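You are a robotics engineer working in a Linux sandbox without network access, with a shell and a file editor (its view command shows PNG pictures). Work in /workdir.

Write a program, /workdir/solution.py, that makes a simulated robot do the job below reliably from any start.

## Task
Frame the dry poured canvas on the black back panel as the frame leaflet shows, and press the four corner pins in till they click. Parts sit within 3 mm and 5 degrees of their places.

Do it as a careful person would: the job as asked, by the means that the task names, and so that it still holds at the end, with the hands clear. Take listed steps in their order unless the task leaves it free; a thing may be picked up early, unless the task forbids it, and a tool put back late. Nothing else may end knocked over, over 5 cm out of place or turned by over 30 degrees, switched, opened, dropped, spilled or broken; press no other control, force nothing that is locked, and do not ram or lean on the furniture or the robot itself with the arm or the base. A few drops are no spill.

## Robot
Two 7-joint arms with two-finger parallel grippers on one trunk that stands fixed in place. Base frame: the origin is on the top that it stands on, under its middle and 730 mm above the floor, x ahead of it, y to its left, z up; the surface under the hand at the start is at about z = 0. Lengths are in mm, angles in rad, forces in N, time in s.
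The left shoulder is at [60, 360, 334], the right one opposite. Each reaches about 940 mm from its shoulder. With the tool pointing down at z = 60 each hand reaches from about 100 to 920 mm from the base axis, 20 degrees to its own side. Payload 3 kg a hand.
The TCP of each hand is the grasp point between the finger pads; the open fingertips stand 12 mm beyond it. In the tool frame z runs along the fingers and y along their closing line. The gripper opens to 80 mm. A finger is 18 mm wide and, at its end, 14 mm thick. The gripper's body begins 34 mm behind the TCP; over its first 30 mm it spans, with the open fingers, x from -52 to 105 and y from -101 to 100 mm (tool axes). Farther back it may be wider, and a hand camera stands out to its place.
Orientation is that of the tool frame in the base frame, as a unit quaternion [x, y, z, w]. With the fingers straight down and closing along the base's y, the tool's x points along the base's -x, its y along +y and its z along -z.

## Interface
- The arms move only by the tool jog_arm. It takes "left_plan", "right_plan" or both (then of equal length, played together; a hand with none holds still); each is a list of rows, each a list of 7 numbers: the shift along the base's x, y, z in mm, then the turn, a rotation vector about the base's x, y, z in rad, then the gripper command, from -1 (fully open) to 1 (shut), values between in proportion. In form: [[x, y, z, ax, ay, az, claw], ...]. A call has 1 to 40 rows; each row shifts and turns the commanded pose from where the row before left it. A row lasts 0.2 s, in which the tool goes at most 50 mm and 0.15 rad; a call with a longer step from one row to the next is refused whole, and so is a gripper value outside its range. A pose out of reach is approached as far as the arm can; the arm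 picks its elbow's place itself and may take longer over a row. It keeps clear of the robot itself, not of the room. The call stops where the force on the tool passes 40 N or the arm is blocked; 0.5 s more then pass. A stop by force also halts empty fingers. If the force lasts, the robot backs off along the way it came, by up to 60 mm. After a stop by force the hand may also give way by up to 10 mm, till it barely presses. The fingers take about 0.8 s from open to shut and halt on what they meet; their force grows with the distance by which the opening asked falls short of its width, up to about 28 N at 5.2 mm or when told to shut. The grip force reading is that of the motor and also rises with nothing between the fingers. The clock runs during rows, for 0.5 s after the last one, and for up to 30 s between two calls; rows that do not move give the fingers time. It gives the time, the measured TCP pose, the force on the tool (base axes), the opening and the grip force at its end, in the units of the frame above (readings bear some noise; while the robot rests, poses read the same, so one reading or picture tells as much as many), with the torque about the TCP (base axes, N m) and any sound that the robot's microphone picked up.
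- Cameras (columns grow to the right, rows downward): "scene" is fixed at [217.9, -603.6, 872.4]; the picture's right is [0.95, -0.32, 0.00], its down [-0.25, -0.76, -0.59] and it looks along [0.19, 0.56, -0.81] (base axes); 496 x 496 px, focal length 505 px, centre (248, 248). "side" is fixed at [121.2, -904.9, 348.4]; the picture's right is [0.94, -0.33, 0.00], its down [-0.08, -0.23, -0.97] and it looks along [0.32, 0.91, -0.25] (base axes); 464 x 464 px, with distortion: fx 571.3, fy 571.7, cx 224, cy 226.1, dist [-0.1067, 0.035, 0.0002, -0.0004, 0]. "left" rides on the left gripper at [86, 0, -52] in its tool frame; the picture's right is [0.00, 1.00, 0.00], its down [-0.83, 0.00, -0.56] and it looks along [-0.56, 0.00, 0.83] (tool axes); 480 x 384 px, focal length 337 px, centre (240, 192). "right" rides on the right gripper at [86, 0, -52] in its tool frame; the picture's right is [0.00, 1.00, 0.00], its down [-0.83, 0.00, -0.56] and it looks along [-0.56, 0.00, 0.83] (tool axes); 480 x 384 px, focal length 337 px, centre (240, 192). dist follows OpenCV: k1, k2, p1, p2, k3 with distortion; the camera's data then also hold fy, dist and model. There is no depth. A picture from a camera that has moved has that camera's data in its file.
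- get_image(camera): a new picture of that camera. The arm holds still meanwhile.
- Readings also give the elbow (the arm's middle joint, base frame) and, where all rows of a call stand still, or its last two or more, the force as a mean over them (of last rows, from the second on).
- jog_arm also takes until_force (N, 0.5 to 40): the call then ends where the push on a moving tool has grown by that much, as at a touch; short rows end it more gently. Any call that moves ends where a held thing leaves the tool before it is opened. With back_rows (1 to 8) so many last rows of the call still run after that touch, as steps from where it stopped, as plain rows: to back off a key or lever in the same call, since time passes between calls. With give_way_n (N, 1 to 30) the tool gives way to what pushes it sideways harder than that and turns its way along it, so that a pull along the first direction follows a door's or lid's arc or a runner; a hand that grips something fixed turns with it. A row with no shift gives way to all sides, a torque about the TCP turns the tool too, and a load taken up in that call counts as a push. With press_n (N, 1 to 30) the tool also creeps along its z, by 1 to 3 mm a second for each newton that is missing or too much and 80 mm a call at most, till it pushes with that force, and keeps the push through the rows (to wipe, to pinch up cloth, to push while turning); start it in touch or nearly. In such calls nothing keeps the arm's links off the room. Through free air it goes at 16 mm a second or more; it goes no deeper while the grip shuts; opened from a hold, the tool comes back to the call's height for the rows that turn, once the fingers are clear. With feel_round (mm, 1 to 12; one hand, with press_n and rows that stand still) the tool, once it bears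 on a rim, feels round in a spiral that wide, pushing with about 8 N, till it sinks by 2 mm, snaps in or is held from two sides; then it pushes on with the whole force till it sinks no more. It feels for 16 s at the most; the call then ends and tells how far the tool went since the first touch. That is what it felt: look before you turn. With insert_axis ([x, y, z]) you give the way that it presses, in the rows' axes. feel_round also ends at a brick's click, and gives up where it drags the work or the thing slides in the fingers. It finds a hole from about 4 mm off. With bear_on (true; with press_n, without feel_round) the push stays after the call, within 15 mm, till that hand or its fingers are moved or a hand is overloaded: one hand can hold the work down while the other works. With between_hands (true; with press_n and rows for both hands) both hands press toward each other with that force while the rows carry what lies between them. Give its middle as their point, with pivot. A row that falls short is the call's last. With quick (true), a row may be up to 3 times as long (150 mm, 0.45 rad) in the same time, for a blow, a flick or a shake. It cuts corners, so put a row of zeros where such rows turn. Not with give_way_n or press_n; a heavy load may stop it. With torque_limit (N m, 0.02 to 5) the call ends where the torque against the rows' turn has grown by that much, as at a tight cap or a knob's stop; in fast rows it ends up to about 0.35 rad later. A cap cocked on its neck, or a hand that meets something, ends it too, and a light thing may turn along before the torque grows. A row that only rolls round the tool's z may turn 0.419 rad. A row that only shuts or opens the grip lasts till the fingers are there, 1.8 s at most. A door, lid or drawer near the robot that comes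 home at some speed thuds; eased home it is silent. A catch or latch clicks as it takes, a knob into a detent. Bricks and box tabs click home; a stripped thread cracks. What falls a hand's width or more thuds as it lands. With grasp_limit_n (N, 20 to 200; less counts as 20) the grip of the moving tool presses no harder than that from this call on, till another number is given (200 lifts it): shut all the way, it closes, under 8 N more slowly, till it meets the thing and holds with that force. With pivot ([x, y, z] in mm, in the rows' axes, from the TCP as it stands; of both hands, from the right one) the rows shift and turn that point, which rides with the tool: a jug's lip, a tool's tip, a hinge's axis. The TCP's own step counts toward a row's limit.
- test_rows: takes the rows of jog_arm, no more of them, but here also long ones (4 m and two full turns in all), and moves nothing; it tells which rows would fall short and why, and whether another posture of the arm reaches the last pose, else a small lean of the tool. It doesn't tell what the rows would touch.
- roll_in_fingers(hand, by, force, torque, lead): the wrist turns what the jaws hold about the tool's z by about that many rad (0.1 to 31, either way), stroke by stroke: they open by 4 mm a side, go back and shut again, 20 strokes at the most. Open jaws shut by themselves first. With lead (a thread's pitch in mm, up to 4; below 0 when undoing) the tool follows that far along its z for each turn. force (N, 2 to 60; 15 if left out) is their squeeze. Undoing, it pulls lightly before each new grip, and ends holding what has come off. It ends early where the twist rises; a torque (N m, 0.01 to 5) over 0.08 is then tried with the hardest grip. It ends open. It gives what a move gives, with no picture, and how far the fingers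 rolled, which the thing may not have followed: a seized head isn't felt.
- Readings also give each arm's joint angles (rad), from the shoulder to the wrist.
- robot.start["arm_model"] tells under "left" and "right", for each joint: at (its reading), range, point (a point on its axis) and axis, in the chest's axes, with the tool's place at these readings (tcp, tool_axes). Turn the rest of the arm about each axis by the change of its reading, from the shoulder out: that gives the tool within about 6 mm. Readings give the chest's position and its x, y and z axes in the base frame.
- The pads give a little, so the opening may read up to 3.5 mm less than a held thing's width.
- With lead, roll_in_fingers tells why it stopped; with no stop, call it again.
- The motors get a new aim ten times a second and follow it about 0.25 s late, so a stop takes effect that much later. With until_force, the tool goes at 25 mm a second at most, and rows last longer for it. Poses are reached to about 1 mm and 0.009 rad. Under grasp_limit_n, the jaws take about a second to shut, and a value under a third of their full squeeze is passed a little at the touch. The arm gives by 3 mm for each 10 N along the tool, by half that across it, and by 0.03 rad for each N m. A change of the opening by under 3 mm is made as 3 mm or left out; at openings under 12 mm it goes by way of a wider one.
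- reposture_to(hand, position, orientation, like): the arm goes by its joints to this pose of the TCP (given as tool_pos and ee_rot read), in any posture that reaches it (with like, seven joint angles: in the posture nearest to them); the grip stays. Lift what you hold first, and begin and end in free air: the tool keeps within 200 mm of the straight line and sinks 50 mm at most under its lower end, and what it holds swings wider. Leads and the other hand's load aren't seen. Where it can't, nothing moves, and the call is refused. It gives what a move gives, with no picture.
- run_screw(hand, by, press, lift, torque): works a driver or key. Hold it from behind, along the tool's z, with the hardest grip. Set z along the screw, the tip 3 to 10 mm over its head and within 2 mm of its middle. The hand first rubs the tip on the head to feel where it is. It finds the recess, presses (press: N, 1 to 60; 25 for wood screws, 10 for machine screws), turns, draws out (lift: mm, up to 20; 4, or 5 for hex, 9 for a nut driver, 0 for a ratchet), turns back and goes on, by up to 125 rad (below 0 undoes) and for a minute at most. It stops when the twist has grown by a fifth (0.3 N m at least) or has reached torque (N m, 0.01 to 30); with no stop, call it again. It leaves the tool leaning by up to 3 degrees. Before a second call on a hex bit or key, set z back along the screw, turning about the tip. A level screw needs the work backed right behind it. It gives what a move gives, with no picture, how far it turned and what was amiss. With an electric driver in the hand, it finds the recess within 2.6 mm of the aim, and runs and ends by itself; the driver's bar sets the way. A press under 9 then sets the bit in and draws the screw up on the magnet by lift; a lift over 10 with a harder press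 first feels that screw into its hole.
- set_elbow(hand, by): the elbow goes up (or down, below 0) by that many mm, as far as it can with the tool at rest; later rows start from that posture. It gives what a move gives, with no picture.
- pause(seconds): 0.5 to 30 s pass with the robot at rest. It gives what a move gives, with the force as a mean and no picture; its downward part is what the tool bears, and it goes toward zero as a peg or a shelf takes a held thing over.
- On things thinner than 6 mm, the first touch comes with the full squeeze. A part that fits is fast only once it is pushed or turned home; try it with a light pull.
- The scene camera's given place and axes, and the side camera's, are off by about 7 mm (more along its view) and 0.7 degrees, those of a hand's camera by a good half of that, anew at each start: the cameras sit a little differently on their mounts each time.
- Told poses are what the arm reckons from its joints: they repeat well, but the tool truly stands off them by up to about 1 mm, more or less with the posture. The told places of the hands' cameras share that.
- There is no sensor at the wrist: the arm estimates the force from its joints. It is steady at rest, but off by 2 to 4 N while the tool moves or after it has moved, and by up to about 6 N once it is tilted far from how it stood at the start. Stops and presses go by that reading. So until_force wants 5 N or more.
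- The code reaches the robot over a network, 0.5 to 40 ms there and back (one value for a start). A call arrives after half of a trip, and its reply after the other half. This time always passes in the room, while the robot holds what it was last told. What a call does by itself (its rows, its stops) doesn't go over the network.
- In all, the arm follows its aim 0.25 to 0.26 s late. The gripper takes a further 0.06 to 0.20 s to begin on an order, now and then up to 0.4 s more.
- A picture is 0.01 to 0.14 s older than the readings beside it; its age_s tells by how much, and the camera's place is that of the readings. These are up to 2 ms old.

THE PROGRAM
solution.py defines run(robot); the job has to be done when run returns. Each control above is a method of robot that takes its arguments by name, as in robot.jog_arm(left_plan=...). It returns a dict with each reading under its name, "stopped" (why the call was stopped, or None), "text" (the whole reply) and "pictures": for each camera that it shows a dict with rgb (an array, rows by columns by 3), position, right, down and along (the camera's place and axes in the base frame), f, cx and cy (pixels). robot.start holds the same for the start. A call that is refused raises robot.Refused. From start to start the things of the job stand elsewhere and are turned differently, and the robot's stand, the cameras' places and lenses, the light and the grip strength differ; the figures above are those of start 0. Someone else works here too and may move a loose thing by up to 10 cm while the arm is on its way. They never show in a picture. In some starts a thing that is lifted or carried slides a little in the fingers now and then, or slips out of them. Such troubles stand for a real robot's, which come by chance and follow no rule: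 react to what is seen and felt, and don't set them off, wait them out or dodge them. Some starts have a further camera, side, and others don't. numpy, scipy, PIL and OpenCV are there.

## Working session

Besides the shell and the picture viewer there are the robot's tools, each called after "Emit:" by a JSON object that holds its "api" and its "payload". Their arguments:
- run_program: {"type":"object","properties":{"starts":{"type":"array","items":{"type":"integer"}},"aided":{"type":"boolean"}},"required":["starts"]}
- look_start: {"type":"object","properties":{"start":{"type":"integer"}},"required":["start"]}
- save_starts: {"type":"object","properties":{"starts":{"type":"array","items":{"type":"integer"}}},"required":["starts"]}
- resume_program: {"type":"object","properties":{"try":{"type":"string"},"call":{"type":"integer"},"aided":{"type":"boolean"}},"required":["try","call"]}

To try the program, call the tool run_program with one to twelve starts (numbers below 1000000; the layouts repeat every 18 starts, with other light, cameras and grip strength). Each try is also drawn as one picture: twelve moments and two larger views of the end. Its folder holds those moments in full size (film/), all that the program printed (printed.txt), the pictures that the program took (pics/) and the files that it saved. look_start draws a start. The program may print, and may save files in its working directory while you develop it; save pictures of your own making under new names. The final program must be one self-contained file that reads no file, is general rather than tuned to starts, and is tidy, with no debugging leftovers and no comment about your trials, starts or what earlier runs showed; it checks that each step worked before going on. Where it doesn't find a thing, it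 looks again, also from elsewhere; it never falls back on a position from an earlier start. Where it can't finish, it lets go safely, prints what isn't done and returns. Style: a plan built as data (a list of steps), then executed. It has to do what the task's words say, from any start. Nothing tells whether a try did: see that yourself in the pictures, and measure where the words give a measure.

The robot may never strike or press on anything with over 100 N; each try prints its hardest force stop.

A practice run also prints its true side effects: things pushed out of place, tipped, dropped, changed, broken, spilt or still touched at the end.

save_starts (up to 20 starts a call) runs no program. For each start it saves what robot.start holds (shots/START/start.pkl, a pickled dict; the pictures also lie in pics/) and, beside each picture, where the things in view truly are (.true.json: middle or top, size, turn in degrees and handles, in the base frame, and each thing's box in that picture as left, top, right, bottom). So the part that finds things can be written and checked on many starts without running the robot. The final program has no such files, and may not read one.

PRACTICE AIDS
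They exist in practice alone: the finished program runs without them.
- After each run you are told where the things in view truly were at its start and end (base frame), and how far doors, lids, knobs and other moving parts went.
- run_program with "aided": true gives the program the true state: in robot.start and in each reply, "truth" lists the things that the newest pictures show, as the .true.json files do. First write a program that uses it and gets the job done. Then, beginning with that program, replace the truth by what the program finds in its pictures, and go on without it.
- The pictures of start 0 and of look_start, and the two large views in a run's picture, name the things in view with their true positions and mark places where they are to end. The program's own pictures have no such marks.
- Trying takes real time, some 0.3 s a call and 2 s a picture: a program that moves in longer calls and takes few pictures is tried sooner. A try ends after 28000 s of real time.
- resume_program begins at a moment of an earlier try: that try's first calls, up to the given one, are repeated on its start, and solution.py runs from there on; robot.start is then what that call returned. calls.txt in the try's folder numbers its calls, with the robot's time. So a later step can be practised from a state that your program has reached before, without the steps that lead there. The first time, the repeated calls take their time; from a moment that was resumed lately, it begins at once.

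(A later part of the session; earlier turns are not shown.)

```bash
cd /workdir && cat src/a_geometry.py src/b_vision.py src/c_model.py
```

```text
import collections
import contextlib
import itertools
import math

import cv2
import numpy as np
from scipy.linalg import block_diag
from scipy.spatial.transform import Rotation

# ---------------------------------------------------------------------------------------------
# Geometry. Poses are 4 x 4 matrices, lengths are in mm and named angles in degrees.
# ---------------------------------------------------------------------------------------------

UP = np.array([0.0, 0.0, 1.0])


def unit(v):
    return v / np.maximum(np.linalg.norm(v, axis=-1, keepdims=True), 1e-9)


def ramp(x, low, high):
    """0 at low and 1 at high."""
    return np.clip((x - low) / (high - low), 0, 1)


def wrapped(degrees):
    return (degrees + 180) % 360 - 180


def pose(rotation=np.eye(3), place=(0, 0, 0)):
    T = np.eye(4)
    T[:3, :3], T[:3, 3] = rotation, place
    return T


def shift(x=0.0, y=0.0, z=0.0):
    return pose(place=(x, y, z))


def turn(axis, degrees):
    c, s = math.cos(math.radians(degrees)), math.sin(math.radians(degrees))
    i, j = {"x": (1, 2), "y": (2, 0), "z": (0, 1)}[axis]
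    T = np.eye(4)
    T[i, i], T[i, j], T[j, i], T[j, j] = c, -s, s, c
    return T


def twist(v):
    """The pose of a shift v[:3] and a rotation vector v[3:]."""
    return pose(cv2.Rodrigues(np.array(v[3:], float))[0], v[:3])


def untwist(T):
    return np.r_[T[:3, 3], Rotation.from_matrix(T[:3, :3]).as_rotvec()]


def inverse(T):
    return pose(T[:3, :3].T, -T[:3, :3].T @ T[:3, 3])


def apply(T, points):
    return np.asarray(points, float) @ T[:3, :3].T + T[:3, 3]


def step_between(A, B):
    """The shift and the rotation vector, in base axes, that lead from pose A to pose B."""
    return np.r_[B[:3, 3] - A[:3, 3], Rotation.from_matrix(B[:3, :3] @ A[:3, :3].T).as_rotvec()]


def stepped(A, step):
    return pose(twist(step)[:3, :3] @ A[:3, :3], A[:3, 3] + step[:3])


def heading(v):
    return math.degrees(math.atan2(v[1], v[0]))


def angle_between(a, b):
    return math.degrees(math.acos(np.clip(unit(a) @ unit(b), -1, 1)))


def box(x, y, z, T=np.eye(4)):
    """A box, given by its ranges in the frame T, as (pose of its middle, half sizes)."""
    ranges = np.array([x, y, z], float)
    return T @ shift(*ranges.mean(1)), abs(ranges[:, 1] - ranges[:, 0]) / 2


def beam(start, end, half):
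    """A box of square section round the line between two points."""
    along = unit(end - start)
    across = unit(np.cross(along, UP) + 1e-6)
    return (pose(np.c_[across, np.cross(along, across), along], (start + end) / 2),
            half + math.dist(start, end) / 2 * UP)


def placed(T, boxes):
    return [(T @ B, half) for B, half in boxes]


def inside(points, boxes, margin=0.0):
    return np.any([(abs(apply(inverse(B), points)) < half + margin).all(-1) for B, half in boxes], 0)


def hidden(eye, points, boxes, margin=0.0):
    """Which points lie behind or in one of the boxes, as seen from the eye."""
    if not len(boxes) or not len(points):
        return np.zeros(len(points), bool)
    B = np.array([b for b, _ in boxes])
    half = np.array([h for _, h in boxes])[:, None] + margin
    start = (eye - B[:, None, :3, 3]) @ B[:, :3, :3]
    ray = (points - eye) @ B[:, :3, :3]
    ray[abs(ray) < 1e-9] = 1e-9
    a, b = (-half - start) / ray, (half - start) / ray
    enter, leave = np.minimum(a, b).max(2), np.maximum(a, b).min(2)
    return ((enter < leave) & (enter < 1) & (leave > 0)).any(0)


# ---------------------------------------------------------------------------------------------
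# Shapes, pictures, and the fit of a shape's outline to pictures.
# ---------------------------------------------------------------------------------------------

class Shape:
    """A rigid thing: the boxes it fills, its straight edges and its round pieces along z."""

    def __init__(self, name, boxes, colour=None, long_axis=0, rounding=0.3):
        self.name, self.boxes, self.colour = name, boxes, colour
        self.long_axis, self.rounding = long_axis, rounding
        self.edges, self.lathes, self.rings = np.zeros((0, 4, 3)), [], []
        corners = np.array([apply(B, s * half) for B, half in boxes for s in (-1, 1)])
        self.size = np.ptp(corners, axis=0)
        self.core = np.concatenate([apply(B, lattice(np.maximum(half - 3, 0), max(half) / 5))
                                    for B, half in boxes])
        self.skin = skin(boxes, max(8, max(self.size) / 25))

    def add_edge(self, start, way, normal_a, normal_b, spacing):
        length = np.linalg.norm(way)
        if length > 5:
            shares = np.linspace(1.5, length - 1.5, max(2, int(length / spacing))) / length
            rows = [(start + s * way, way / length, normal_a, normal_b) for s in shares]
            self.edges = np.concatenate([self.edges, rows])

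    def add_prism(self, outline, half_width, y=0.0, spacing=4.0):
        """Adds an anticlockwise (x, z) outline that is drawn out along y."""
        corners = np.array([(x, y, z) for x, z in outline], float)
        ways = np.roll(corners, -1, 0) - corners
        normals = unit(ways[:, [2, 1, 0]] * [1, 0, -1])
        side = np.array([0, 1.0, 0])
        for k, corner in enumerate(corners):
            for s in (-side, side):
                self.add_edge(corner + half_width * s, ways[k], normals[k], s, spacing)
            if ways[k] @ normals[k - 1] < 0:
                self.add_edge(corner - half_width * side, 2 * half_width * side, normals[k - 1],
                              normals[k], spacing if half_width > 20 else spacing / 2)
        return self

    def add_blocks(self, boxes, spacing=4.0):
        for B, (a, b, c) in boxes:
            x, y, z = B[:3, 3]
            self.add_prism([(x - a, z - c), (x + a, z - c), (x + a, z + c), (x - a, z + c)], b, y, spacing)
        return self

    def outline(self, eye):
        """Points on the edges that face the eye, and the edges' directions, in the own frame."""
        at, way, normal_a, normal_b = self.edges.transpose(1, 0, 2)
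        sight = unit(eye - at)
        seen = np.maximum((sight * normal_a).sum(1), (sight * normal_b).sum(1)) > 0.03
        pieces = [(at[seen], way[seen])]
        pieces += [piece for lathe in self.lathes for piece in lathe_outline(eye, *lathe)]
        for centre, radius, facing in self.rings:
            if unit(eye - centre)[2] * facing > 0.4:
                out, along = circle(12)
                pieces.append((centre + radius * out, along))
        at, way = (np.concatenate(column) for column in zip(*pieces))
        seen = ~hidden(eye, at, self.boxes, -self.rounding)
        return at[seen], way[seen]


def lattice(half, spacing):
    """Points that fill a box about the origin."""
    lines = [np.linspace(-h, h, math.ceil(2 * h / spacing) + 1) for h in half]
    return np.stack(np.meshgrid(*lines), -1).reshape(-1, len(half))


def skin(boxes, spacing):
    """Points on the faces of the boxes."""
    clouds = []
    for B, half in boxes:
        points = lattice(half, spacing)
        clouds.append(apply(B, points[(abs(points) > half - 1e-6).any(1)]))
    return np.concatenate(clouds)


def circle(count):
    a = np.arange(count) * 2 * np.pi / count
    return np.c_[np.cos(a), np.sin(a), 0 * a], np.c_[-np.sin(a), np.cos(a), 0 * a]


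def lathe_outline(eye, foot, profile, spacing=1.5):
    """The outline of a round piece, given from below as (radius, height) pairs."""
    eye = eye - foot
    away, bearing = math.hypot(eye[0], eye[1]), math.atan2(eye[1], eye[0])
    profile = np.array(profile, float)
    ways = np.diff(profile, axis=0)
    normals = unit(ways[:, ::-1] * [1, -1])
    for (r, z), way, normal in zip(profile, ways, normals):
        length = np.linalg.norm(way)
        if normal[0] > 0.5 and length > 1.5:
            cosine = (normal[0] * r + normal[1] * (z - eye[2])) / (normal[0] * max(away, 1e-6))
            if abs(cosine) < 0.98:
                count = max(2, int(length / spacing))
                radius, height = (np.outer((np.arange(count) + 0.5) / count, way) + (r, z)).T
                for a in (bearing - math.acos(cosine), bearing + math.acos(cosine)):
                    out = np.array([math.cos(a), math.sin(a), 0])
                    yield (foot + np.outer(radius, out) + np.outer(height, UP),
                           np.tile((way[0] * out + way[1] * UP) / length, (count, 1)))
    for k in range(1, len(ways)):
        r, z = profile[k]
        if ways[k] @ normals[k - 1] < 0:
            out, along = circle(max(12, int(2 * np.pi * r / spacing)))
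            sight = unit(eye - r * out - z * UP)
            before, after = ((sight * (n[0] * out + n[1] * UP)).sum(1) for n in normals[k - 1:k + 1])
            rim = before * after < 0
            yield foot + r * out[rim] + z * UP, along[rim]


def tints(rgb):
    """The logarithms of red and of blue over green."""
    return np.log((rgb[..., [0, 2]] + 3) / (rgb[..., 1:2] + 3))


# Each colour is told by its tints, taken against those of the wooden board, and its lightness.

def white(red, blue, light):
    return ramp(np.hypot(red + 0.09, (blue - 0.2) / 2), 0.09, 0.05) * ramp(light, 0.3, 0.5)


def brown(red, blue, light):
    return ramp(red + 0.45 * blue, 0.03, 0.08) * ramp(blue, 0.25, 0.15) * ramp(light, 0.05, 0.12)


def brass(red, blue, light):
    return ramp(red + 0.45 * blue, -0.025, -0.08) * ramp(red, -0.06, -0.01) * ramp(light, 0.05, 0.12)


def painted(red, blue, light):
    return np.maximum(ramp(blue, 0.3, 0.45), ramp(red, -0.18, -0.28)) * ramp(light, 0.1, 0.2)


def black(red, blue, light):
    return ramp(light, 0.75, 0.55)


class View:
    """A picture with the pose of its camera (x right, y down, z along the view)."""

    def __init__(self, picture, lens, blinds):
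        self.rgb = np.asarray(picture["rgb"])[..., :3].astype(np.float32)
        self.smooth = cv2.GaussianBlur(self.rgb, (0, 0), 0.7)
        axes = np.array([picture["right"], picture["down"], picture["along"]], float).T
        self.told = pose(Rotation.from_matrix(axes).as_matrix(), picture["position"])
        self.f, self.centre = picture["f"], np.array([picture["cx"], picture["cy"]]) - 0.5
        self.size = np.array(self.rgb.shape[1::-1])
        self.lens, self.blinds, self.layers = lens, list(blinds), {}

    @property
    def camera(self):
        return self.told @ self.lens.error

    @property
    def eye(self):
        return self.camera[:3, 3]

    def mask(self, colour):
        """How surely each pixel has that colour."""
        if colour not in self.layers:
            red, blue = np.moveaxis(tints(self.smooth) - self.lens.board_tints, -1, 0)
            grey = self.smooth.mean(2)
            self.layers[colour] = colour(red, blue, grey / np.percentile(grey, 70)).astype(np.float32)
        return self.layers[colour]

    def slopes(self, colour):
        """The picture's gradients. Brass shines, so its edges are taken from its yellowness."""
        key = "yellowness" if colour is brass else "rgb"
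        if key not in self.layers:
            image = self.smooth
            if colour is brass:
                yellowness = np.clip(1 - (image[..., 2] + 4) / (image[..., 0] + 4), 0, 0.8)
                image = np.dstack([200 * yellowness, 0.3 * image.mean(2), 20 * self.mask(brass)])
            self.layers[key] = [cv2.Scharr(image, -1, dx, 1 - dx, scale=1 / 32) for dx in (1, 0)]
        return self.layers[key]

    def project(self, points):
        local = apply(inverse(self.camera), points)
        return self.f * local[..., :2] / np.maximum(local[..., 2:], 1) + self.centre

    def shows(self, points, boxes=()):
        pixels = self.project(points)
        seen = ((pixels >= 3) & (pixels <= self.size - 4)).all(1)
        seen[seen] = ~hidden(self.eye, points[seen], self.blinds + list(boxes))
        return seen

    def drawn(self, shape, T, boxes=()):
        """The visible outline of a shape at pose T: points, their pixels and normals in the
        picture, and which of them lie on lengthwise edges."""
        at, way = shape.outline(apply(inverse(T), self.eye))
        at = apply(T, at)
        seen = self.shows(at, boxes)
        at, way = at[seen], way[seen]
        pixels = self.project(at)
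        normals = unit(self.project(at + 0.1 * way @ T[:3, :3].T) - pixels)[:, ::-1] * [1, -1]
        return at, pixels, normals, abs(way[:, shape.long_axis]) > 0.99

    def nearest_edges(self, pixels, normals, reach, colour):
        """How far along each normal the best edge lies, in pixels, and how strong it is."""
        steps = np.arange(-math.ceil(2 * reach) - 1, math.ceil(2 * reach) + 2) / 2
        alongs = normals[:, ::-1] * [1, -1]
        grid = (pixels[:, None, None] + steps[:, None, None] * normals[:, None, None]
                + np.array([-1.2, 0, 1.2])[:, None] * alongs[:, None, None]).reshape(len(pixels), -1, 2)
        gx, gy = (sampled(g, grid).reshape(len(pixels), -1, 3, 3).mean(2) for g in self.slopes(colour))
        nx, ny = normals.T[:, :, None, None]
        strength = np.linalg.norm(gx * nx + gy * ny, axis=2)
        skew = np.linalg.norm(gy * nx - gx * ny, axis=2)[:, 1:-1]
        low, mid, high = strength[:, :-2], strength[:, 1:-1], strength[:, 2:]
        clean = np.where((mid >= low) & (mid > high), np.maximum(mid - skew, 0), 0)
        best = (np.sqrt(clean) * np.exp(-0.5 * (steps[1:-1] / reach) ** 2)).argmax(1)
        low, mid, high, clean = (a[np.arange(len(pixels)), best] for a in (low, mid, high, clean))
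        fine = (low - high) / np.minimum(low - 2 * mid + high, -1e-6) / 4
        return steps[1:-1][best] + np.clip(fine, -0.25, 0.25), clean

    def edge_equations(self, shape, T, reach, boxes=(), drift=(0, 0)):
        """Outline points, their pixels per mm of shift, their misfits with weights, their normals
        and which of them lie on lengthwise edges, with the outline moved by drift pixels."""
        at, pixels, normals, lengthwise = self.drawn(shape, T, boxes)
        if not len(at):
            return at, at, np.zeros(0), np.zeros(0), normals, lengthwise
        misfit, strength = self.nearest_edges(pixels + drift, normals, reach, shape.colour)
        local = apply(inverse(self.camera), at)
        depth = local[:, 2:]
        slope = np.c_[normals, -(normals * local[:, :2]).sum(1, keepdims=True) / depth] * self.f / depth
        weight = ramp(strength, 1, 7) / (1 + (misfit / (0.3 * reach)) ** 2)
        return at, slope @ self.camera[:3, :3].T, misfit, weight, normals, lengthwise


def sampled(image, pixels):
    """An image's values at a grid of pixels."""
    return cv2.remap(image, pixels.astype(np.float32), None, cv2.INTER_LINEAR,
                     borderMode=cv2.BORDER_REPLICATE)


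def motion_rows(at, slope, T):
    """Pixels per unit of a twist in the frame T."""
    local = slope @ T[:3, :3]
    return np.c_[local, np.cross(apply(inverse(T), at), local)]


def stiffness(spread):
    return 1 / (np.array(spread, float) * [1, 1, 1, *[np.pi / 180] * 3] + 1e-6) ** 2


def colour_share(shape, T, views, boxes=()):
    """How much of a shape at pose T has its colour in the views, and how much of it they show."""
    core, values = apply(T, shape.core), []
    shown = np.zeros(len(core), bool)
    for view in views:
        seen = view.shows(core, boxes)
        shown |= seen
        if seen.any():
            values += list(sampled(view.mask(shape.colour), view.project(core[seen])[None])[0])
    return (float(np.mean(values)) if values else 0.0), float(shown.mean())


def footing(shape, T, floor):
    """How far a shape hovers over the floor (below 0: sinks into it), and the point that tells."""
    points = apply(T, shape.skin)
    over_low, over_high = (points[:, 2] - floor.under(points, margin) for margin in (-2, 2))
    k = over_low.argmin() if over_low.min() < 0 else over_high.argmin()
    return min(over_low.min(), max(over_high.min(), 0)), points[k]


def fit(shape, T, views, spread, boxes=(), reaches=(6, 4, 3, 2, 1.5), floor=None, anchors=()):
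    """Moves a shape onto the edges in the views, and onto the floor if one is given; anchors are
    points of it that keep their distance from the eye. Spread is the doubt about T along its own
    axes, in mm and degrees; the views may disagree by a pixel or two. Gives a score from 0 to 1
    for how well the views bear it out, and the pose."""
    first, drifts = T, np.zeros((len(views), 2))
    prior = np.r_[stiffness(spread), np.full(drifts.size, 5.0 if len(views) > 1 else 1e6)]
    for reach in reaches:
        found = [view.edge_equations(shape, T, reach, boxes, drift) for view, drift in zip(views, drifts)]
        at, slope, misfit, weight, normals, lengthwise = zip(*found)
        at, slope, misfit, weight, lengthwise = map(np.concatenate, (at, slope, misfit, weight, lengthwise))
        if len(at) < 12:
            return 0.0, T
        rows = np.c_[motion_rows(at, slope, T), block_diag(*normals)]
        normal = rows.T * weight @ rows + np.diag(prior)
        pull = rows.T @ (weight * misfit) - prior * np.r_[untwist(inverse(first) @ T), drifts.ravel()]
        ties = [(*footing(shape, T, floor), UP, 6)] if floor else []
        for anchor in anchors:
            point, sight = apply(T, anchor), unit(apply(first, anchor) - views[0].eye)
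            ties.append((sight @ (point - apply(first, anchor)), point, sight, 150))
        for gap, point, way, strength in ties:
            (row,) = motion_rows(point[None], way[None], T)
            normal[:6, :6] += strength * np.outer(row, row)
            pull[:6] -= strength * row * gap
        step = np.linalg.solve(normal, pull)
        T, drifts = T @ twist(step[:6]), drifts + step[6:].reshape(-1, 2)
    on_edge = (abs(misfit) < 1) & (weight > 0.08)
    score = math.sqrt(math.prod((on_edge[k].sum() + 1) / (k.sum() + 4) for k in (lengthwise, ~lengthwise)))
    if shape.colour:
        score *= ramp(colour_share(shape, T, views, boxes)[0], 0.1, 0.4 if shape.colour is painted else 0.75)
    if floor:
        score *= ramp(abs(footing(shape, T, floor)[0]), 10, 1.5)
    return float(score), T


def best_fit(guesses, views, spread, boxes=(), reaches=(8, 5, 3), floor=None):
    """Tries (shape, pose) guesses and refines the likeliest. Gives (score, pose, shape)."""
    tried = sorted(((*fit(shape, T, views, spread, boxes, reaches, floor), shape) for shape, T in guesses),
                   key=lambda t: -t[0])
    return max(((*fit(shape, T, views, spread, boxes, floor=floor), shape) for _, T, shape in tried[:3]),
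               key=lambda t: t[0])


def rectangles(views, colour, size, z, cell, count, boxes=()):
    """Looks for level rectangles of one colour at about height z. Gives their poses, best first."""
    eyes = np.array([view.eye for view in views])
    axes = np.array([view.camera[:3, 2] for view in views])
    aims = eyes[:, :2] + axes[:, :2] * (z - eyes[:, 2:]) / np.minimum(axes[:, 2:], -0.5)
    middle = (aims.min(0) + aims.max(0)) / 2
    half = int((np.linalg.norm(aims - middle, axis=1) + 0.85 * (eyes[:, 2] - z)).max() / cell)
    flat = lattice((half, half), 1).reshape(2 * half + 1, -1, 2) * cell + middle
    ground = np.dstack([flat, np.full(flat.shape[:2], z)])
    sums = np.zeros((*flat.shape[:2], 4), np.float32)
    for view in views:
        pixels = view.project(ground)
        coarse = view.shows(ground[::3, ::3].reshape(-1, 3), boxes).reshape(len(ground[::3]), -1)
        seen = np.kron(coarse, np.ones((3, 3), bool))[:len(flat), :len(flat)]
        image = sampled(view.smooth, pixels)
        gx, gy = (cv2.Scharr(image, -1, dx, 1 - dx, scale=1 / 32) for dx in (1, 0))
        energy = (gx * gx + gy * gy).sum(2) + 30
        sums += seen[..., None] * np.dstack([(gy * gy - gx * gx).sum(2) / energy, -2 * (gx * gy).sum(2) / energy,
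                                             sampled(view.mask(colour), pixels), np.ones_like(energy)])
    features = sums[..., :3] / np.maximum(sums[..., 3:], 1)
    length, width = (int(s / cell / 2) for s in size)
    best = np.zeros((*flat.shape[:2], 2), np.float32)
    for yaw in np.arange(0, 90 if length == width else 180, 500 / size[0]):
        spin = cv2.getRotationMatrix2D((half, half), yaw, 1)
        cosine, sine, filled = cv2.split(cv2.warpAffine(features, spin, features.shape[:2]))
        along = cosine * math.cos(math.radians(2 * yaw)) + sine * math.sin(math.radians(2 * yaw))
        sides = cv2.blur(cv2.dilate(np.maximum(along, 0), np.ones((3, 1))), (2 * length + 1, 1))
        ends = cv2.blur(cv2.dilate(np.maximum(-along, 0), np.ones((1, 5))), (1, 2 * width + 1))
        score = (np.sqrt(np.maximum(np.roll(sides, width, 0) * np.roll(sides, -width, 0), 0))
                 * (0.6 + np.roll(ends, length, 1) + np.roll(ends, -length, 1))
                 * cv2.blur(filled, (2 * length + 1, 2 * width - 1)) ** 2)
        score = cv2.warpAffine(score, spin, score.shape, flags=cv2.WARP_INVERSE_MAP)
        better = score > best[..., 0]
        best[better, 0], best[better, 1] = score[better], yaw
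    found = []
    while len(found) < count and best[..., 0].max() > 0.03:
        peak = np.unravel_index(best[..., 0].argmax(), flat.shape[:2])
        found.append(shift(*ground[peak]) @ turn("z", best[peak][1]))
        near = (abs(apply(inverse(found[-1]), ground)[..., :2]) < np.multiply(size, 0.3) + (0, 4)).all(2)
        best[near] = 0
    return found


# ---------------------------------------------------------------------------------------------
# The kit, the bench and the gripper. A part's frame lies in its middle. The bench's frame lies
# on the table under the middle of the back panel, with the pin holder towards -y.
# ---------------------------------------------------------------------------------------------

BOARD_TOP, PANEL_TOP, CANVAS_TOP, FRAME_TOP = 12.0, 21.0, 54.0, 55.0
PEG_HEIGHT = 9.0
BOTH = (-1, 1)


def make_spacer():
    spacer = Shape("spacer", [box((-74, 74), (-10, 10), (-12.5, 3.5)),
                              box((-49, 49), (-10, 10), (3.5, 12.5))], white)
    half = [(74, -12.5), (74, 3.5), (49, 3.5), (49, 9.5), (46, 12.5)]
    return spacer.add_prism(half + [(-x, z) for x, z in half[::-1]], 9.7)


def make_rail(name, side):
    """A rail whose tongues are its lower half (side -1) or its upper half (side 1)."""
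    rail = Shape(name, [box((-100, 100), (-10, 10), (0, 17 * side)),
                        box((-79.5, 79.5), (-10, 10), (0, -17 * side))], brown)
    half = [(79.5, -17 * side), (79.5, 0), (100, 0), (100, 17 * side)][::side]
    rail.rings = [(np.array([90.0 * s, 0, max(0, 17 * side)]), 3.6, 1) for s in BOTH]
    return rail.add_prism(half + [(-x, z) for x, z in half[::-1]], 10)


TIP, HEAD = -24.5 * UP, 20 * UP


def make_pin():
    pin = Shape("pin", [box((-7.5, 7.5), (-7.5, 7.5), (15.5, 24.5)), box((-3, 3), (-3, 3), (-24.5, 15.5))],
                brass, long_axis=2, rounding=2.3)
    pin.lathes = [(np.zeros(3), [(0, -24.5), (1.5, -24.5), (3, -21.5), (3, 15.5), (7.4, 15.5), (7.4, 23.3),
                                 (6.2, 24.5), (0, 24.5)])]
    pin.core = np.array([(0, 0, z) for z in range(-20, 15, 3)]
                        + [(x, y, 20) for x, y in lattice((3.5, 3.5), 3.5)], float)
    pin.skin = np.concatenate([r * circle(12)[0] + z * UP for r, z in
                               [(7.5, 24), (7.5, 15.5), (1.5, -24.5), *((3, z) for z in range(-21, 15, 4))]])
    return pin


def make_canvas():
    """The canvas, whose rounded edges make it look a little smaller than it is."""
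    canvas = Shape("canvas", [box((-75, 75), (-75, 75), (-8.5, 8.5))], painted, rounding=3.2)
    return canvas.add_blocks([box((-74.7, 74.7), (-74.7, 74.7), (-8, 5.7))])


PEGS = [(a * x, b * y) for x, y in ((40, 30), (90, 40), (40, 90)) for a in BOTH for b in BOTH]
CORNERS = [(90 * a, 90 * b) for a in BOTH for b in BOTH]


def make_slab():
    slab = [box((-100, 100), (-100, 100), (BOARD_TOP, PANEL_TOP))]
    return Shape("back panel", slab).add_blocks(slab)


def make_panel():
    panel = make_slab()
    peg = [(0, 0), (3.8, 0), (3.8, 6), (2.7, 9), (0, 9)]
    panel.lathes = [(np.array([x, y, PANEL_TOP]), peg) for x, y in PEGS]
    panel.rings = [(np.array([x, y, PANEL_TOP]), 3.5, 1) for x, y in CORNERS]
    return panel


LEAN = turn("y", -60)


def make_leaflet():
    """The leaning sheet with its three darkest drawings, in a frame at the middle of its foot."""
    leaflet = Shape("leaflet", [box((6, 308), (-210, 210), (-6, -0.5), LEAN),
                                box((152, 200), (-210, 210), (0, 265))], black, long_axis=1)
    drawings = [[(28, -196.5), (117.5, -196.5), (117.5, -106.5), (28, -106.5)],
                [(189.5, 195), (225, 161.5), (204, 105), (168, 138)],
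                [(76.5, -7), (110, -41), (91, -96), (81, -96), (46, -62.5), (67, -7)]]
    drawings = [apply(LEAN, np.c_[corners, np.zeros(len(corners))]) for corners in drawings]
    for corners in drawings:
        for start, end in zip(corners, np.roll(corners, -1, 0)):
            leaflet.add_edge(start, end - start, LEAN[:3, 2], LEAN[:3, 2], 5)
    leaflet.core = np.concatenate([c + share * (c.mean(0) - c) for c in drawings for share in (0.15, 0.6)])
    return leaflet


SPACER, PIN, CANVAS, LEAFLET = make_spacer(), make_pin(), make_canvas(), make_leaflet()
SLAB, PANEL = make_slab(), make_panel()
RAILS = LOWER_RAIL, UPPER_RAIL = make_rail("lower rail", -1), make_rail("upper rail", 1)

HOLDER = box((-87.5, 87.5), (-168, -147.6), (BOARD_TOP, 55))
BOARD = Shape("board", [box((-145, 145), (-380, 380), (0, BOARD_TOP)), HOLDER])
BOARD.add_blocks(BOARD.boxes, 8)
STOPS = [box((-40, 40), (100.2, 110.4), (BOARD_TOP, 19), turn("z", a)) for a in (0, 90, 180, 270)]
RESTS = [box((-14, 134), (y - 5, y + 5), (BOARD_TOP, 42)) for y in (-245, -314)]
FIXTURES = BOARD.boxes + PANEL.boxes + STOPS + RESTS
PEG_BOXES = [box((x - 4, x + 4), (y - 4, y + 4), (PANEL_TOP, 30)) for x, y in PEGS]
SOCKETS = [shift(x, -158, 39.5) for x in (-75, -25, 25, 75)] + [shift(x, y, 48) for x, y in CORNERS]
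LAUNDRY = [box((-129, 101), (-610, -420), (0, 43)), box((-132, 182), (398, 642), (0, 51)),
           box((-95, 145), (430, 625), (0, 70)), box((-95, 145), (490, 625), (0, 120))]
WALLS = [box((-500, 600), (645, 900), (0, 2000)), box((392, 700), (-1000, 900), (0, 2000))]
BEYOND_BOARD = [box((0, 308), (-500, 500), (-6, 0), shift(150) @ LEAN), box((300, 450), (-500, 500), (0, 265))]

# The robot's own stand: the mast in the base frame, and an arm's column from under its shoulder.
MAST = [box((-22, 22), (-22, 22), (0, 900)), box((-110, 76), (-32, 28), (0, 110)), box((-50, 50), (-50, 50), (0, 45))]
COLUMN = [box((-63, 63), (-26, 26), (0, 400), turn("z", a)) for a in range(0, 180, 45)]
COLUMN += [box((-150, 0), (-95, 95), (0, 20)), box((-150, 0), (-68, 68), (0, 130))]
# Round a column's foot, a ball of this radius and height has to stay free.
BALL_RADIUS, BALL_HEIGHT = 100.0, 80.0

# Where the leaflet puts each kind of part, in the bench's frame.
SEATS = {
    SPACER: [shift(40 * s, 0, 33.5) @ turn("z", 90) for s in BOTH],
    CANVAS: [shift(0, 0, 45.5)],
    LOWER_RAIL: [turn("z", a) @ shift(0, -90, 38) for a in (90, 270)],
    UPPER_RAIL: [turn("z", a) @ shift(0, -90, 38) for a in (0, 180)],
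    PIN: [shift(x, y, 39.5) for x, y in CORNERS],
}

DOWN = turn("y", 180)
FINGERTIP, FULL_OPENING = 12.0, 80.0
CAMERA_PLACE, CAMERA_LEAN = np.array([86.0, 0, -52]), 34.2
HAND_BOXES = [box((-23, 23), (-104, 104), (-60, -31)), box((-34, 34), (-104, 104), (-110, -60)),
              box((-56, -31), (-20, 20), (-86, -42)),
              box((-17, 17), (-17, 17), (-15, 15), shift(89.7, 0, -65.8) @ turn("y", 52)),
              box((25, 85), (-10, 10), (-98, -68)), box((-47, 47), (-47, 47), (-275, -108)),
              box((0, 75), (0, 75), (-150, -105))]


def finger_boxes(inside, outside):
    """The room that the fingers pass through between two openings."""
    return [b for s in BOTH for b in (
        box((-9, 9), (s * inside / 2, s * (outside / 2 + 14)), (-6, FINGERTIP)),
        box((-10.5, 10.5), (s * (inside / 2 + 3), s * (outside / 2 + 20)), (-14, -6)),
        box((-10.5, 10.5), (s * (inside / 2 + 6), s * (outside / 2 + 26)), (-34, -14)))]


def finger_blinds(T, opening):
    """What the fingers hide from their hand's camera."""
    return [box((-12, 12), (s * (opening / 2 - 1), s * (opening / 2 + 28)), (-40, 14), T) for s in BOTH]
```

```bash
cd /workdir && cat src/d_find.py src/e_arm.py
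```

```text
# ---------------------------------------------------------------------------------------------
# Finding things in pictures.
# ---------------------------------------------------------------------------------------------

class Lens:
    """How a hand's camera sits off its told pose, and the tints it gives the wooden board."""

    def __init__(self):
        self.error, self.board_tints = np.eye(4), np.zeros(2)


class Part:
    def __init__(self, shape, T):
        self.shape, self.T, self.seated = shape, T, False

    @property
    def place(self):
        return self.T[:3, 3]

    @property
    def boxes(self):
        return placed(self.T, self.shape.boxes)


LEVEL = (20, 20, 0, 0, 0, 5)
FREE = (8, 8, 8, 12, 12, 12)
SEARCHED = np.array([(-310, 270), (-480, 480)])
SPOTS = lattice((*np.ptp(SEARCHED, axis=1) / 2, 0), 15) + (*SEARCHED.mean(1), 0)


def within(point, ranges):
    return ((ranges[:, 0] < point) & (point < ranges[:, 1])).all()


def find_panel(view):
    """The bench's frame, roughly, or None if the picture does not show the back panel."""
    guesses = [(PANEL, shift(*T[:2, 3]) @ turn("z", (heading(T[:3, 0]) + 45) % 90 - 45))
               for T in rectangles([view], black, (200, 200), PANEL_TOP, 3, 3)]
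    if guesses:
        score, T, _ = best_fit(guesses, [view], (20, 20, 5, 1, 1, 5))
        if score > 0.45:
            return shift(*T[:2, 3]) @ turn("z", heading(T[:3, 0]))
    return None


def calibrate(views, bench):
    """Finds the panel's pose and the cameras' mounting errors together, from views of the panel.
    Gives the bench's frame and how well the worst view bears it out."""
    lenses = list(dict.fromkeys(view.lens for view in views))
    spreads = [(40, 40, 40, 6, 6, 6)] * len(lenses) + [(1e3, 1e3, 0, 0, 0, 100)]
    prior = np.diag(np.concatenate([stiffness(spread) for spread in spreads]))
    for reach in (30, 24, 18, 14, 10, 7, 5, 4, 3, 2, 2, 1.5):
        normal, pull = prior * (reach / 2) ** 2, np.zeros(len(prior))
        for view in views:
            at, slope, misfit, weight, *_ = view.edge_equations(
                SLAB if reach > 6 else PANEL, bench, reach, placed(bench, STOPS))
            rows, k = np.zeros((len(at), len(prior))), 6 * lenses.index(view.lens)
            rows[:, k:k + 6], rows[:, -6:] = -motion_rows(at, slope, view.camera), motion_rows(at, slope, bench)
            normal += rows.T * weight @ rows
            pull += rows.T @ (weight * misfit)
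        steps = np.linalg.solve(normal, pull).reshape(-1, 6)
        for lens, step in zip(lenses, steps):
            lens.error = lens.error @ twist(step)
        bench = bench @ twist(steps[-1])
    wood = apply(bench, [(x, y, BOARD_TOP) for x in (-135, -120, 120, 135) for y in range(-100, 101, 10)])
    for lens in lenses:
        colours = [sampled(view.smooth, view.project(wood)[None])[0][view.shows(wood)]
                   for view in views if view.lens is lens]
        lens.board_tints = np.median(tints(np.concatenate(colours)), 0)
    return bench, min(fit(PANEL, bench, [view], (1, 1, 0, 0, 0, 0.3), placed(bench, STOPS), (2, 1.5))[0]
                      for view in views)


def find_leaflet(views, bench):
    """The leaflet's pose beyond the board, or None."""
    guesses = sorted((bench @ shift(x, y) for x in range(145, 260, 6) for y in range(-160, 161, 7)),
                     key=lambda T: -math.prod(colour_share(LEAFLET, T, views)))
    score, T, _ = best_fit([(LEAFLET, T) for T in guesses[:8]], views, LEVEL)
    return T if score > 0.4 else None


def at_height(points, eye, z):
    """The points at heights z that look from the eye like these."""
    return eye + (points - eye) * ((z - eye[2]) / (points[..., 2] - eye[2]))[..., None]


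TILTS = np.array([turn("y", pitch) @ turn("x", lean) for lean in (0, 13, -13) for pitch in range(-42, 43, 3)])


def lying(shape, stance, top, eye, floor):
    """The poses in which a shape in a stance may rest on the floor, if it looks from the eye like
    the rectangle at top."""
    points = apply(stance, shape.skin[::2])
    length, rise = np.ptp(points[:, 0]), points[:, 2].max() * (shape is not PIN)
    clouds, rests = clouds_at(TILTS, points - apply(stance, shape.core).mean(0)), {}
    for z, aside in itertools.product(range(5, 86, 10), (0, -5, 5)):
        frame = shift(*at_height(apply(top, (0, aside, 0)), eye, z + rise)[:2]) @ pose(top[:3, :3])
        (room,) = floor.headroom(apply(frame, clouds), -3)
        if abs(room.max() + z) < 9:
            tilt = TILTS[room.argmax()]
            rests.setdefault((round(room.max() / 6), *np.rint(tilt[2, :2] * 7)), (-room.max(), tilt))
    ends = np.outer(BOTH, (length / 2, 0, 0))
    for z, tilt in rests.values():
        a, b = at_height(apply(top, ends), eye, z + rise + apply(tilt, ends)[:, 2])
        yield shift(*(a + b) / 2 - rise * UP) @ turn("z", heading(b - a)) @ tilt @ stance


def guesses_for(shapes, top, eye, floor):
    """The ways in which things of like-coloured shapes may lie, as (shape, pose)."""
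    stances = [(shape, np.eye(4)) for shape in shapes]
    if shapes[0] is PIN:
        stances = [(PIN, turn("z", yaw) @ turn("y", 90)) for yaw in (0, 180)]
    elif shapes[0] is not CANVAS:
        stances += [(shapes[0], turn("x", roll)) for roll in (90, -90)]
    for shape, stance in stances:
        uneven = shape is LOWER_RAIL or stance[1, 2] != 0 and shape is not PIN
        for T in lying(shape, stance, top, eye, floor):
            yield from ((shape, T @ shift(x)) for x in ((-18, 0, 18) if uneven else (0,)))


def overlap(a, b):
    """How much of the one part's core lies within the other part."""
    return inside(apply(a.T, a.shape.core), b.boxes, 2).mean()


def settled(guesses, views, boxes, floor):
    """The best fit of the guesses, also tried farther along its length, as (score, part)."""
    _, T, shape = best_fit(guesses, views, FREE, boxes, floor=floor)
    along = 0.5 * np.eye(3)[shape.long_axis] * math.sqrt(shape.size[shape.long_axis])
    guesses = [(shape, T @ shift(*k * along)) for k in range(-3, 4)]
    if shape is PIN:
        guesses += [(PIN, T @ turn("y", 180))]
    score, T, _ = best_fit(guesses, views, FREE, boxes, (5, 3), floor)
    return score, Part(shape, upright(shape, T))


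def upright(shape, T):
    """The same pose of a pin, spun so that its y axis is level and its x axis points down."""
    if shape is not PIN or abs(T[2, 2]) > 0.999:
        return T
    across = unit(np.cross(UP, T[:3, 2]))
    return pose(np.c_[np.cross(across, T[:3, 2]), across, T[:3, 2]], T[:3, 3])


def likenesses(shape, count, views, blinds):
    """Yields rectangles that look like a shape from above, each with a view that shows it."""
    size, z, cell = ((46, 6), 15, 1) if shape is PIN else (shape.size[:2], 58 if shape is CANVAS else 7 + shape.size[2], 2)
    if shape is not PIN:
        for top in rectangles(views, shape.colour, size, z, cell, 2 * count + 3, blinds):
            yield top, min(views, key=lambda view: np.linalg.norm(view.eye - top[:3, 3]))
    ranked = [[(top, view) for top in rectangles([view], shape.colour, size, z, cell, count + 3, blinds)] for view in views]
    yield from filter(None, itertools.chain(*itertools.zip_longest(*ranked)))


def sighted(shapes, count, views, bench, backdrop, floor, known):
    """Up to count things in the views that look like these like-coloured shapes and are not among
    the known parts or in the backdrop, as (score, part) pairs, best first."""
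    shape, found = shapes[0], []
    boxes = backdrop + placed(bench, FIXTURES) + [b for part in known for b in part.boxes]
    blinds = backdrop + [b for part in known if part.shape.colour is shape.colour for b in part.boxes]
    if shape is PIN:
        standing = [fit(PIN, bench @ socket, views, (1, 1, 1, 1, 1, 0), boxes) for socket in SOCKETS]
        found = distinct([(score, Part(PIN, T)) for score, T in standing], known)
    for top, view in likenesses(shape, count, views, blinds):
        sure = [part for score, part in found if score > 0.68]
        if len(sure) >= count:
            break
        spine = apply(top, np.outer(np.linspace(-0.4, 0.4, 7), (shape.size[shape.long_axis], 0, 0)))
        if (within(apply(inverse(bench), top[:3, 3])[:2], SEARCHED)
                and hidden(view.eye, spine, blinds + [b for part in sure for b in part.boxes], 3).mean() < 0.5):
            near = sorted(views, key=lambda v: np.linalg.norm(v.eye - top[:3, 3]))
            near = [v for v in near if v.shows(spine).sum() > 2][:3]
            guesses = list(guesses_for(shapes, top, view.eye, floor))
            if near and guesses:
                found = distinct([*found, settled(guesses, near, boxes, floor)], known)
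    return found[:count]


def distinct(found, known):
    """The best of those (score, part) pairs that claim the same place."""
    kept = []
    for score, part in sorted(found, key=lambda f: -f[0]):
        if score > 0.3 and not any(overlap(part, other) > 0.25 for other in [*known, *(p for _, p in kept)]):
            kept.append((score, part))
    return kept


# ---------------------------------------------------------------------------------------------
# The arms.
# ---------------------------------------------------------------------------------------------

class Trouble(Exception):
    """Something did not go as planned."""


class Stuck(Exception):
    """There is no use in trying again."""


class Chain:
    """An arm's joints: where a posture puts them, and which upright posture gives a tool pose."""

    def __init__(self, model, chest):
        self.points, self.axes = np.array(model["point"]) + chest, unit(np.array(model["axis"]))
        self.at, self.sense = np.array(model["at"]), model["axis"][0][2]
        self.low, self.high = np.array(model["range"]).T + [[0.09], [-0.09]]
        self.tool = pose(np.array(model["tool_axes"]).T, np.add(model["tcp"], chest))
        self.shoulder = self.points[0]

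    def forward(self, angles):
        """The tool's poses, the joints' points and their axes for many postures."""
        R, place = np.tile(np.eye(3), (len(angles), 1, 1)), np.zeros((len(angles), 3))
        points, axes = [], []
        for point, axis, angle in zip(self.points, self.axes, (angles - self.at).T[..., None, None]):
            points.append(R @ point + place)
            axes.append(R @ axis)
            K = np.cross(np.eye(3), axis)
            R = R @ (np.eye(3) + np.sin(angle) * K + (1 - np.cos(angle)) * (K @ K))
            place = points[-1] - R @ point
        return poses_of(R, place) @ self.tool, np.stack(points, 1), np.stack(axes, 1)

    def upright_guesses(self, poses):
        away = poses[:, :3, 3] - 200 * poses[:, :3, 2] - self.shoulder
        angles = np.tile([0, 0.3, 0, 2.2, 0, 0.7, 0], (len(poses), 1))
        angles[:, 0] = self.sense * np.arctan2(away[:, 1], away[:, 0])
        middle = (self.low[6] + self.high[6]) / 2
        roll = angles[:, 0] - self.sense * tool_yaws(poses)
        angles[:, 6] = middle + np.radians(wrapped(np.degrees(roll - middle)))
        return angles

    def solve(self, poses, like=None):
        """Postures for many tool poses, with the elbow up or like a given one, and which of them
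        reach their pose."""
        angles = self.upright_guesses(poses) if like is None else like + np.zeros((len(poses), 7))
        first, keep = angles.copy(), np.array([0, 0, 25.0, 0, 0, 0, 0])
        for _ in range(24):
            tools, points, axes = self.forward(angles)
            spin = Rotation.from_matrix(poses[:, :3, :3] @ tools[:, :3, :3].transpose(0, 2, 1)).as_rotvec()
            error = np.c_[poses[:, :3, 3] - tools[:, :3, 3], 200 * spin]
            slopes = np.concatenate([np.cross(axes, tools[:, None, :3, 3] - points), 200 * axes], 2)
            excess = angles - np.clip(angles, self.low, self.high)
            bound = 1e6 * (excess != 0)
            normal = slopes @ slopes.transpose(0, 2, 1) + (bound + keep + 30)[:, None] * np.eye(7)
            pull = slopes @ error[..., None] - (bound * excess + keep * (angles - first))[..., None]
            step = np.linalg.solve(normal, pull)[..., 0]
            angles += step / np.maximum(abs(step).max(1, keepdims=True) / 0.35, 1)
        plain = abs(angles - first)[:, [2, 4]] < np.c_[np.full(len(poses), 0.4), 0.7 + 2 * angles[:, 5].clip(0, 0.7)]
        return angles, plain.all(1) & (abs(error).max(1) < 0.7) & (abs(excess).max(1) < 0.01)


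def poses_of(rotations, places):
    T = np.tile(np.eye(4), (len(rotations), 1, 1))
    T[:, :3, :3], T[:, :3, 3] = rotations, places
    return T


def tool_yaws(poses):
    """How far tool poses are turned about the vertical once their lean is taken out (rad)."""
    along = poses[:, :3, 2]
    lean = unit(np.cross(-UP, along)) * np.arccos(np.clip(-along[:, 2:], -1, 1))
    back = -Rotation.from_rotvec(-lean).apply(np.array(poses[:, :3, 0]))
    return np.arctan2(back[:, 1], back[:, 0])


def tool_pose(place, yaw=0.0, pitch=0.0):
    """At yaw 0 the camera is on the robot's side of the fingers; pitch leans the hand off it."""
    return shift(*place) @ turn("z", yaw) @ turn("y", pitch) @ DOWN


def looking_at(target, distance, yaw, pitch):
    """The tool pose that has the target in the middle of its camera's picture."""
    T = tool_pose(target, yaw, pitch)
    return T @ shift(*-CAMERA_PLACE - distance * turn("y", -CAMERA_LEAN)[:3, 2])


class Arm:
    """One arm with its gripper and camera. Aim is the pose it was last told to hold, goal the one it
    last travelled to, and shunned are the goals at which something went wrong."""

    def __init__(self, robot, readings, name, side):
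        self.robot, self.readings, self.name, self.side = robot, readings, name, side
        self.chain = Chain(readings["arm_model"][name], np.array(readings["chest position"]))
        self.rest = tool_pose((480, 400 * side, 600))
        self.lens, self.aim, self.gap = Lens(), self.T, FULL_OPENING
        self.load, self.hold = None, None
        self.goal, self.shunned = self.aim, []

    def reading(self, key):
        return np.array(self.readings[f"{self.name}_{key}"], float)

    @property
    def T(self):
        return pose(Rotation.from_quat(self.reading("ee_rot")).as_matrix(), self.reading("tool_pos"))

    @property
    def opening(self):
        return float(self.reading("gripper_width"))

    @property
    def boxes(self):
        """The room that the arm and its hand take up."""
        _, (points,), (axes,) = self.chain.forward(self.reading("joint angles")[None])
        shoulder, elbow, wrist = points[[1, 3, 4]]
        links = [beam(shoulder, elbow, 65), beam(elbow, wrist, 70), beam(*wrist + 55 * np.outer(BOTH, axes[5]), 58)]
        return links + placed(self.T, HAND_BOXES + finger_boxes(self.opening, self.opening))

    @property
    def parked(self):
        return np.linalg.norm(step_between(self.aim, self.rest)) < 10

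    def look(self):
        picture = self.robot.get_image(camera=self.name)["pictures"][self.name]
        return View(picture, self.lens, finger_blinds(self.T, self.opening))

    def move(self, *poses, speed=35, **options):
        return drive({self: poses}, speed, **options)

    def touch(self, goal, force, speed=2):
        """Moves towards the goal till something pushes back. Tells whether something did."""
        return self.move(goal, speed=speed, until_force=force)

    def set_gap(self, gap):
        self.gap = gap
        self.move(*[self.aim] * 3, exact=False)

    def verdict(self, *poses):
        """What the robot says of going through these poses."""
        return self.robot.test_rows(**{f"{self.name}_plan": rows_through({self: poses}, 150, 0.6)[self]})["text"]

    def reaches(self, goal):
        """Whether the robot has a posture for this pose."""
        text = self.verdict(goal)
        return "fall short" not in text or "another posture" in text

    def swing(self, poses, angles):
        """Goes by its joints to the last of the poses, in the posture nearest to these angles, or
        else through all of them by rows. Tells whether either could be done."""
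        place, rotation = poses[-1][:3, 3], Rotation.from_matrix(poses[-1][:3, :3])
        try:
            reply = self.robot.reposture_to(hand=self.name, position=place.tolist(), like=angles.tolist(),
                                            orientation=rotation.as_quat().tolist())
        except self.robot.Refused:
            poses = poses[::-2][::-1]
            return "fall short" not in self.verdict(*poses) and not self.move(*poses, speed=15)
        self.readings.update(reply)
        self.aim = self.T
        if reply["stopped"]:
            raise Trouble(f"the {self.name} arm stopped short ({reply['stopped']})")
        return True

    def pass_to(self, goal, angles):
        """Goes to a pose and its posture: by rows if it is close by, else in swings of the joints.
        Tells whether it got there."""
        postures = postures_between(self.reading("joint angles"), angles)
        change = abs(angles - postures[0])
        if math.dist(goal[:3, 3], self.aim[:3, 3]) > 55 or change.max() > 0.5:
            poses = np.concatenate([self.chain.forward(postures[:-1])[0], [goal]])
            stops = np.linspace(0, len(poses) - 1, 2 + int(change[:6].max() / 0.9)).astype(int)
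            if not all(self.swing(poses[i + 1:k + 1], postures[k]) for i, k in zip(stops, stops[1:])):
                return False
        return not self.move(goal, speed=15 if self.load else 35)


def postures_between(first, last):
    return np.linspace(first, last, 5 + int(abs(last - first).max() / 0.08))


MOST_ROWS = 40


def rows_through(paths, speed, spin=0.13):
    """Rows that take each arm through its poses, in step, at so many mm and rad a row."""
    rows, last = {arm: [] for arm in paths}, [arm.aim for arm in paths]
    for poses in zip(*paths.values()):
        steps = np.array([step_between(A, B) for A, B in zip(last, poses)])
        count = int((np.linalg.norm(steps.reshape(-1, 2, 3), axis=2) / (speed, spin)).max()) + 1
        for arm, step in zip(paths, steps):
            rows[arm] += [[*(step / count).tolist(), 1 - 2 * arm.gap / FULL_OPENING]] * count
        last = poses
    return rows


def as_far_as(start, rows, place):
    """The pose on the way of some rows that is nearest to a place."""
    steps = np.repeat(np.array(rows)[:, :6] / 10, 10, 0)
    return min(itertools.accumulate(steps, stepped, initial=start), key=lambda T: math.dist(T[:3, 3], place))


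def drive(paths, speed, exact=True, **options):
    """Takes one arm or both through their poses. Tells whether a touch that was asked for ended
    the move; any other stop is trouble, and so is falling short of an exact move."""
    rows, first = rows_through(paths, speed, min(0.13, 0.01 * max(speed, 1.5))), next(iter(paths))
    for k in range(0, len(rows[first]), MOST_ROWS):
        reply = first.robot.jog_arm(**{f"{arm.name}_plan": rows[arm][k:k + MOST_ROWS] for arm in paths}, **options)
        first.readings.update(reply)
        if reply["stopped"]:
            break
    touched = "as much as was asked" in (reply["stopped"] or "")
    misses = {arm: step_between(poses[-1], arm.T) for arm, poses in paths.items()}
    short = exact and any(np.linalg.norm(miss[:3]) > 8 or np.linalg.norm(miss[3:]) > 0.08 for miss in misses.values())
    for arm, miss in misses.items():
        if touched:
            arm.aim = as_far_as(arm.aim, rows[arm], arm.T[:3, 3])
        elif reply["stopped"] or short or "press_n" in options:
            arm.aim = arm.T
        else:
            free = not options and np.linalg.norm(miss[:3]) < 1.5 and arm.gap > 0
            arm.aim = stepped(paths[arm][-1], 0.2 * free * miss)
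    if not touched and (reply["stopped"] or short):
        raise Trouble(f"the {first.name} arm stopped short ({reply['stopped'] or 'out of reach'})")
    return touched
```

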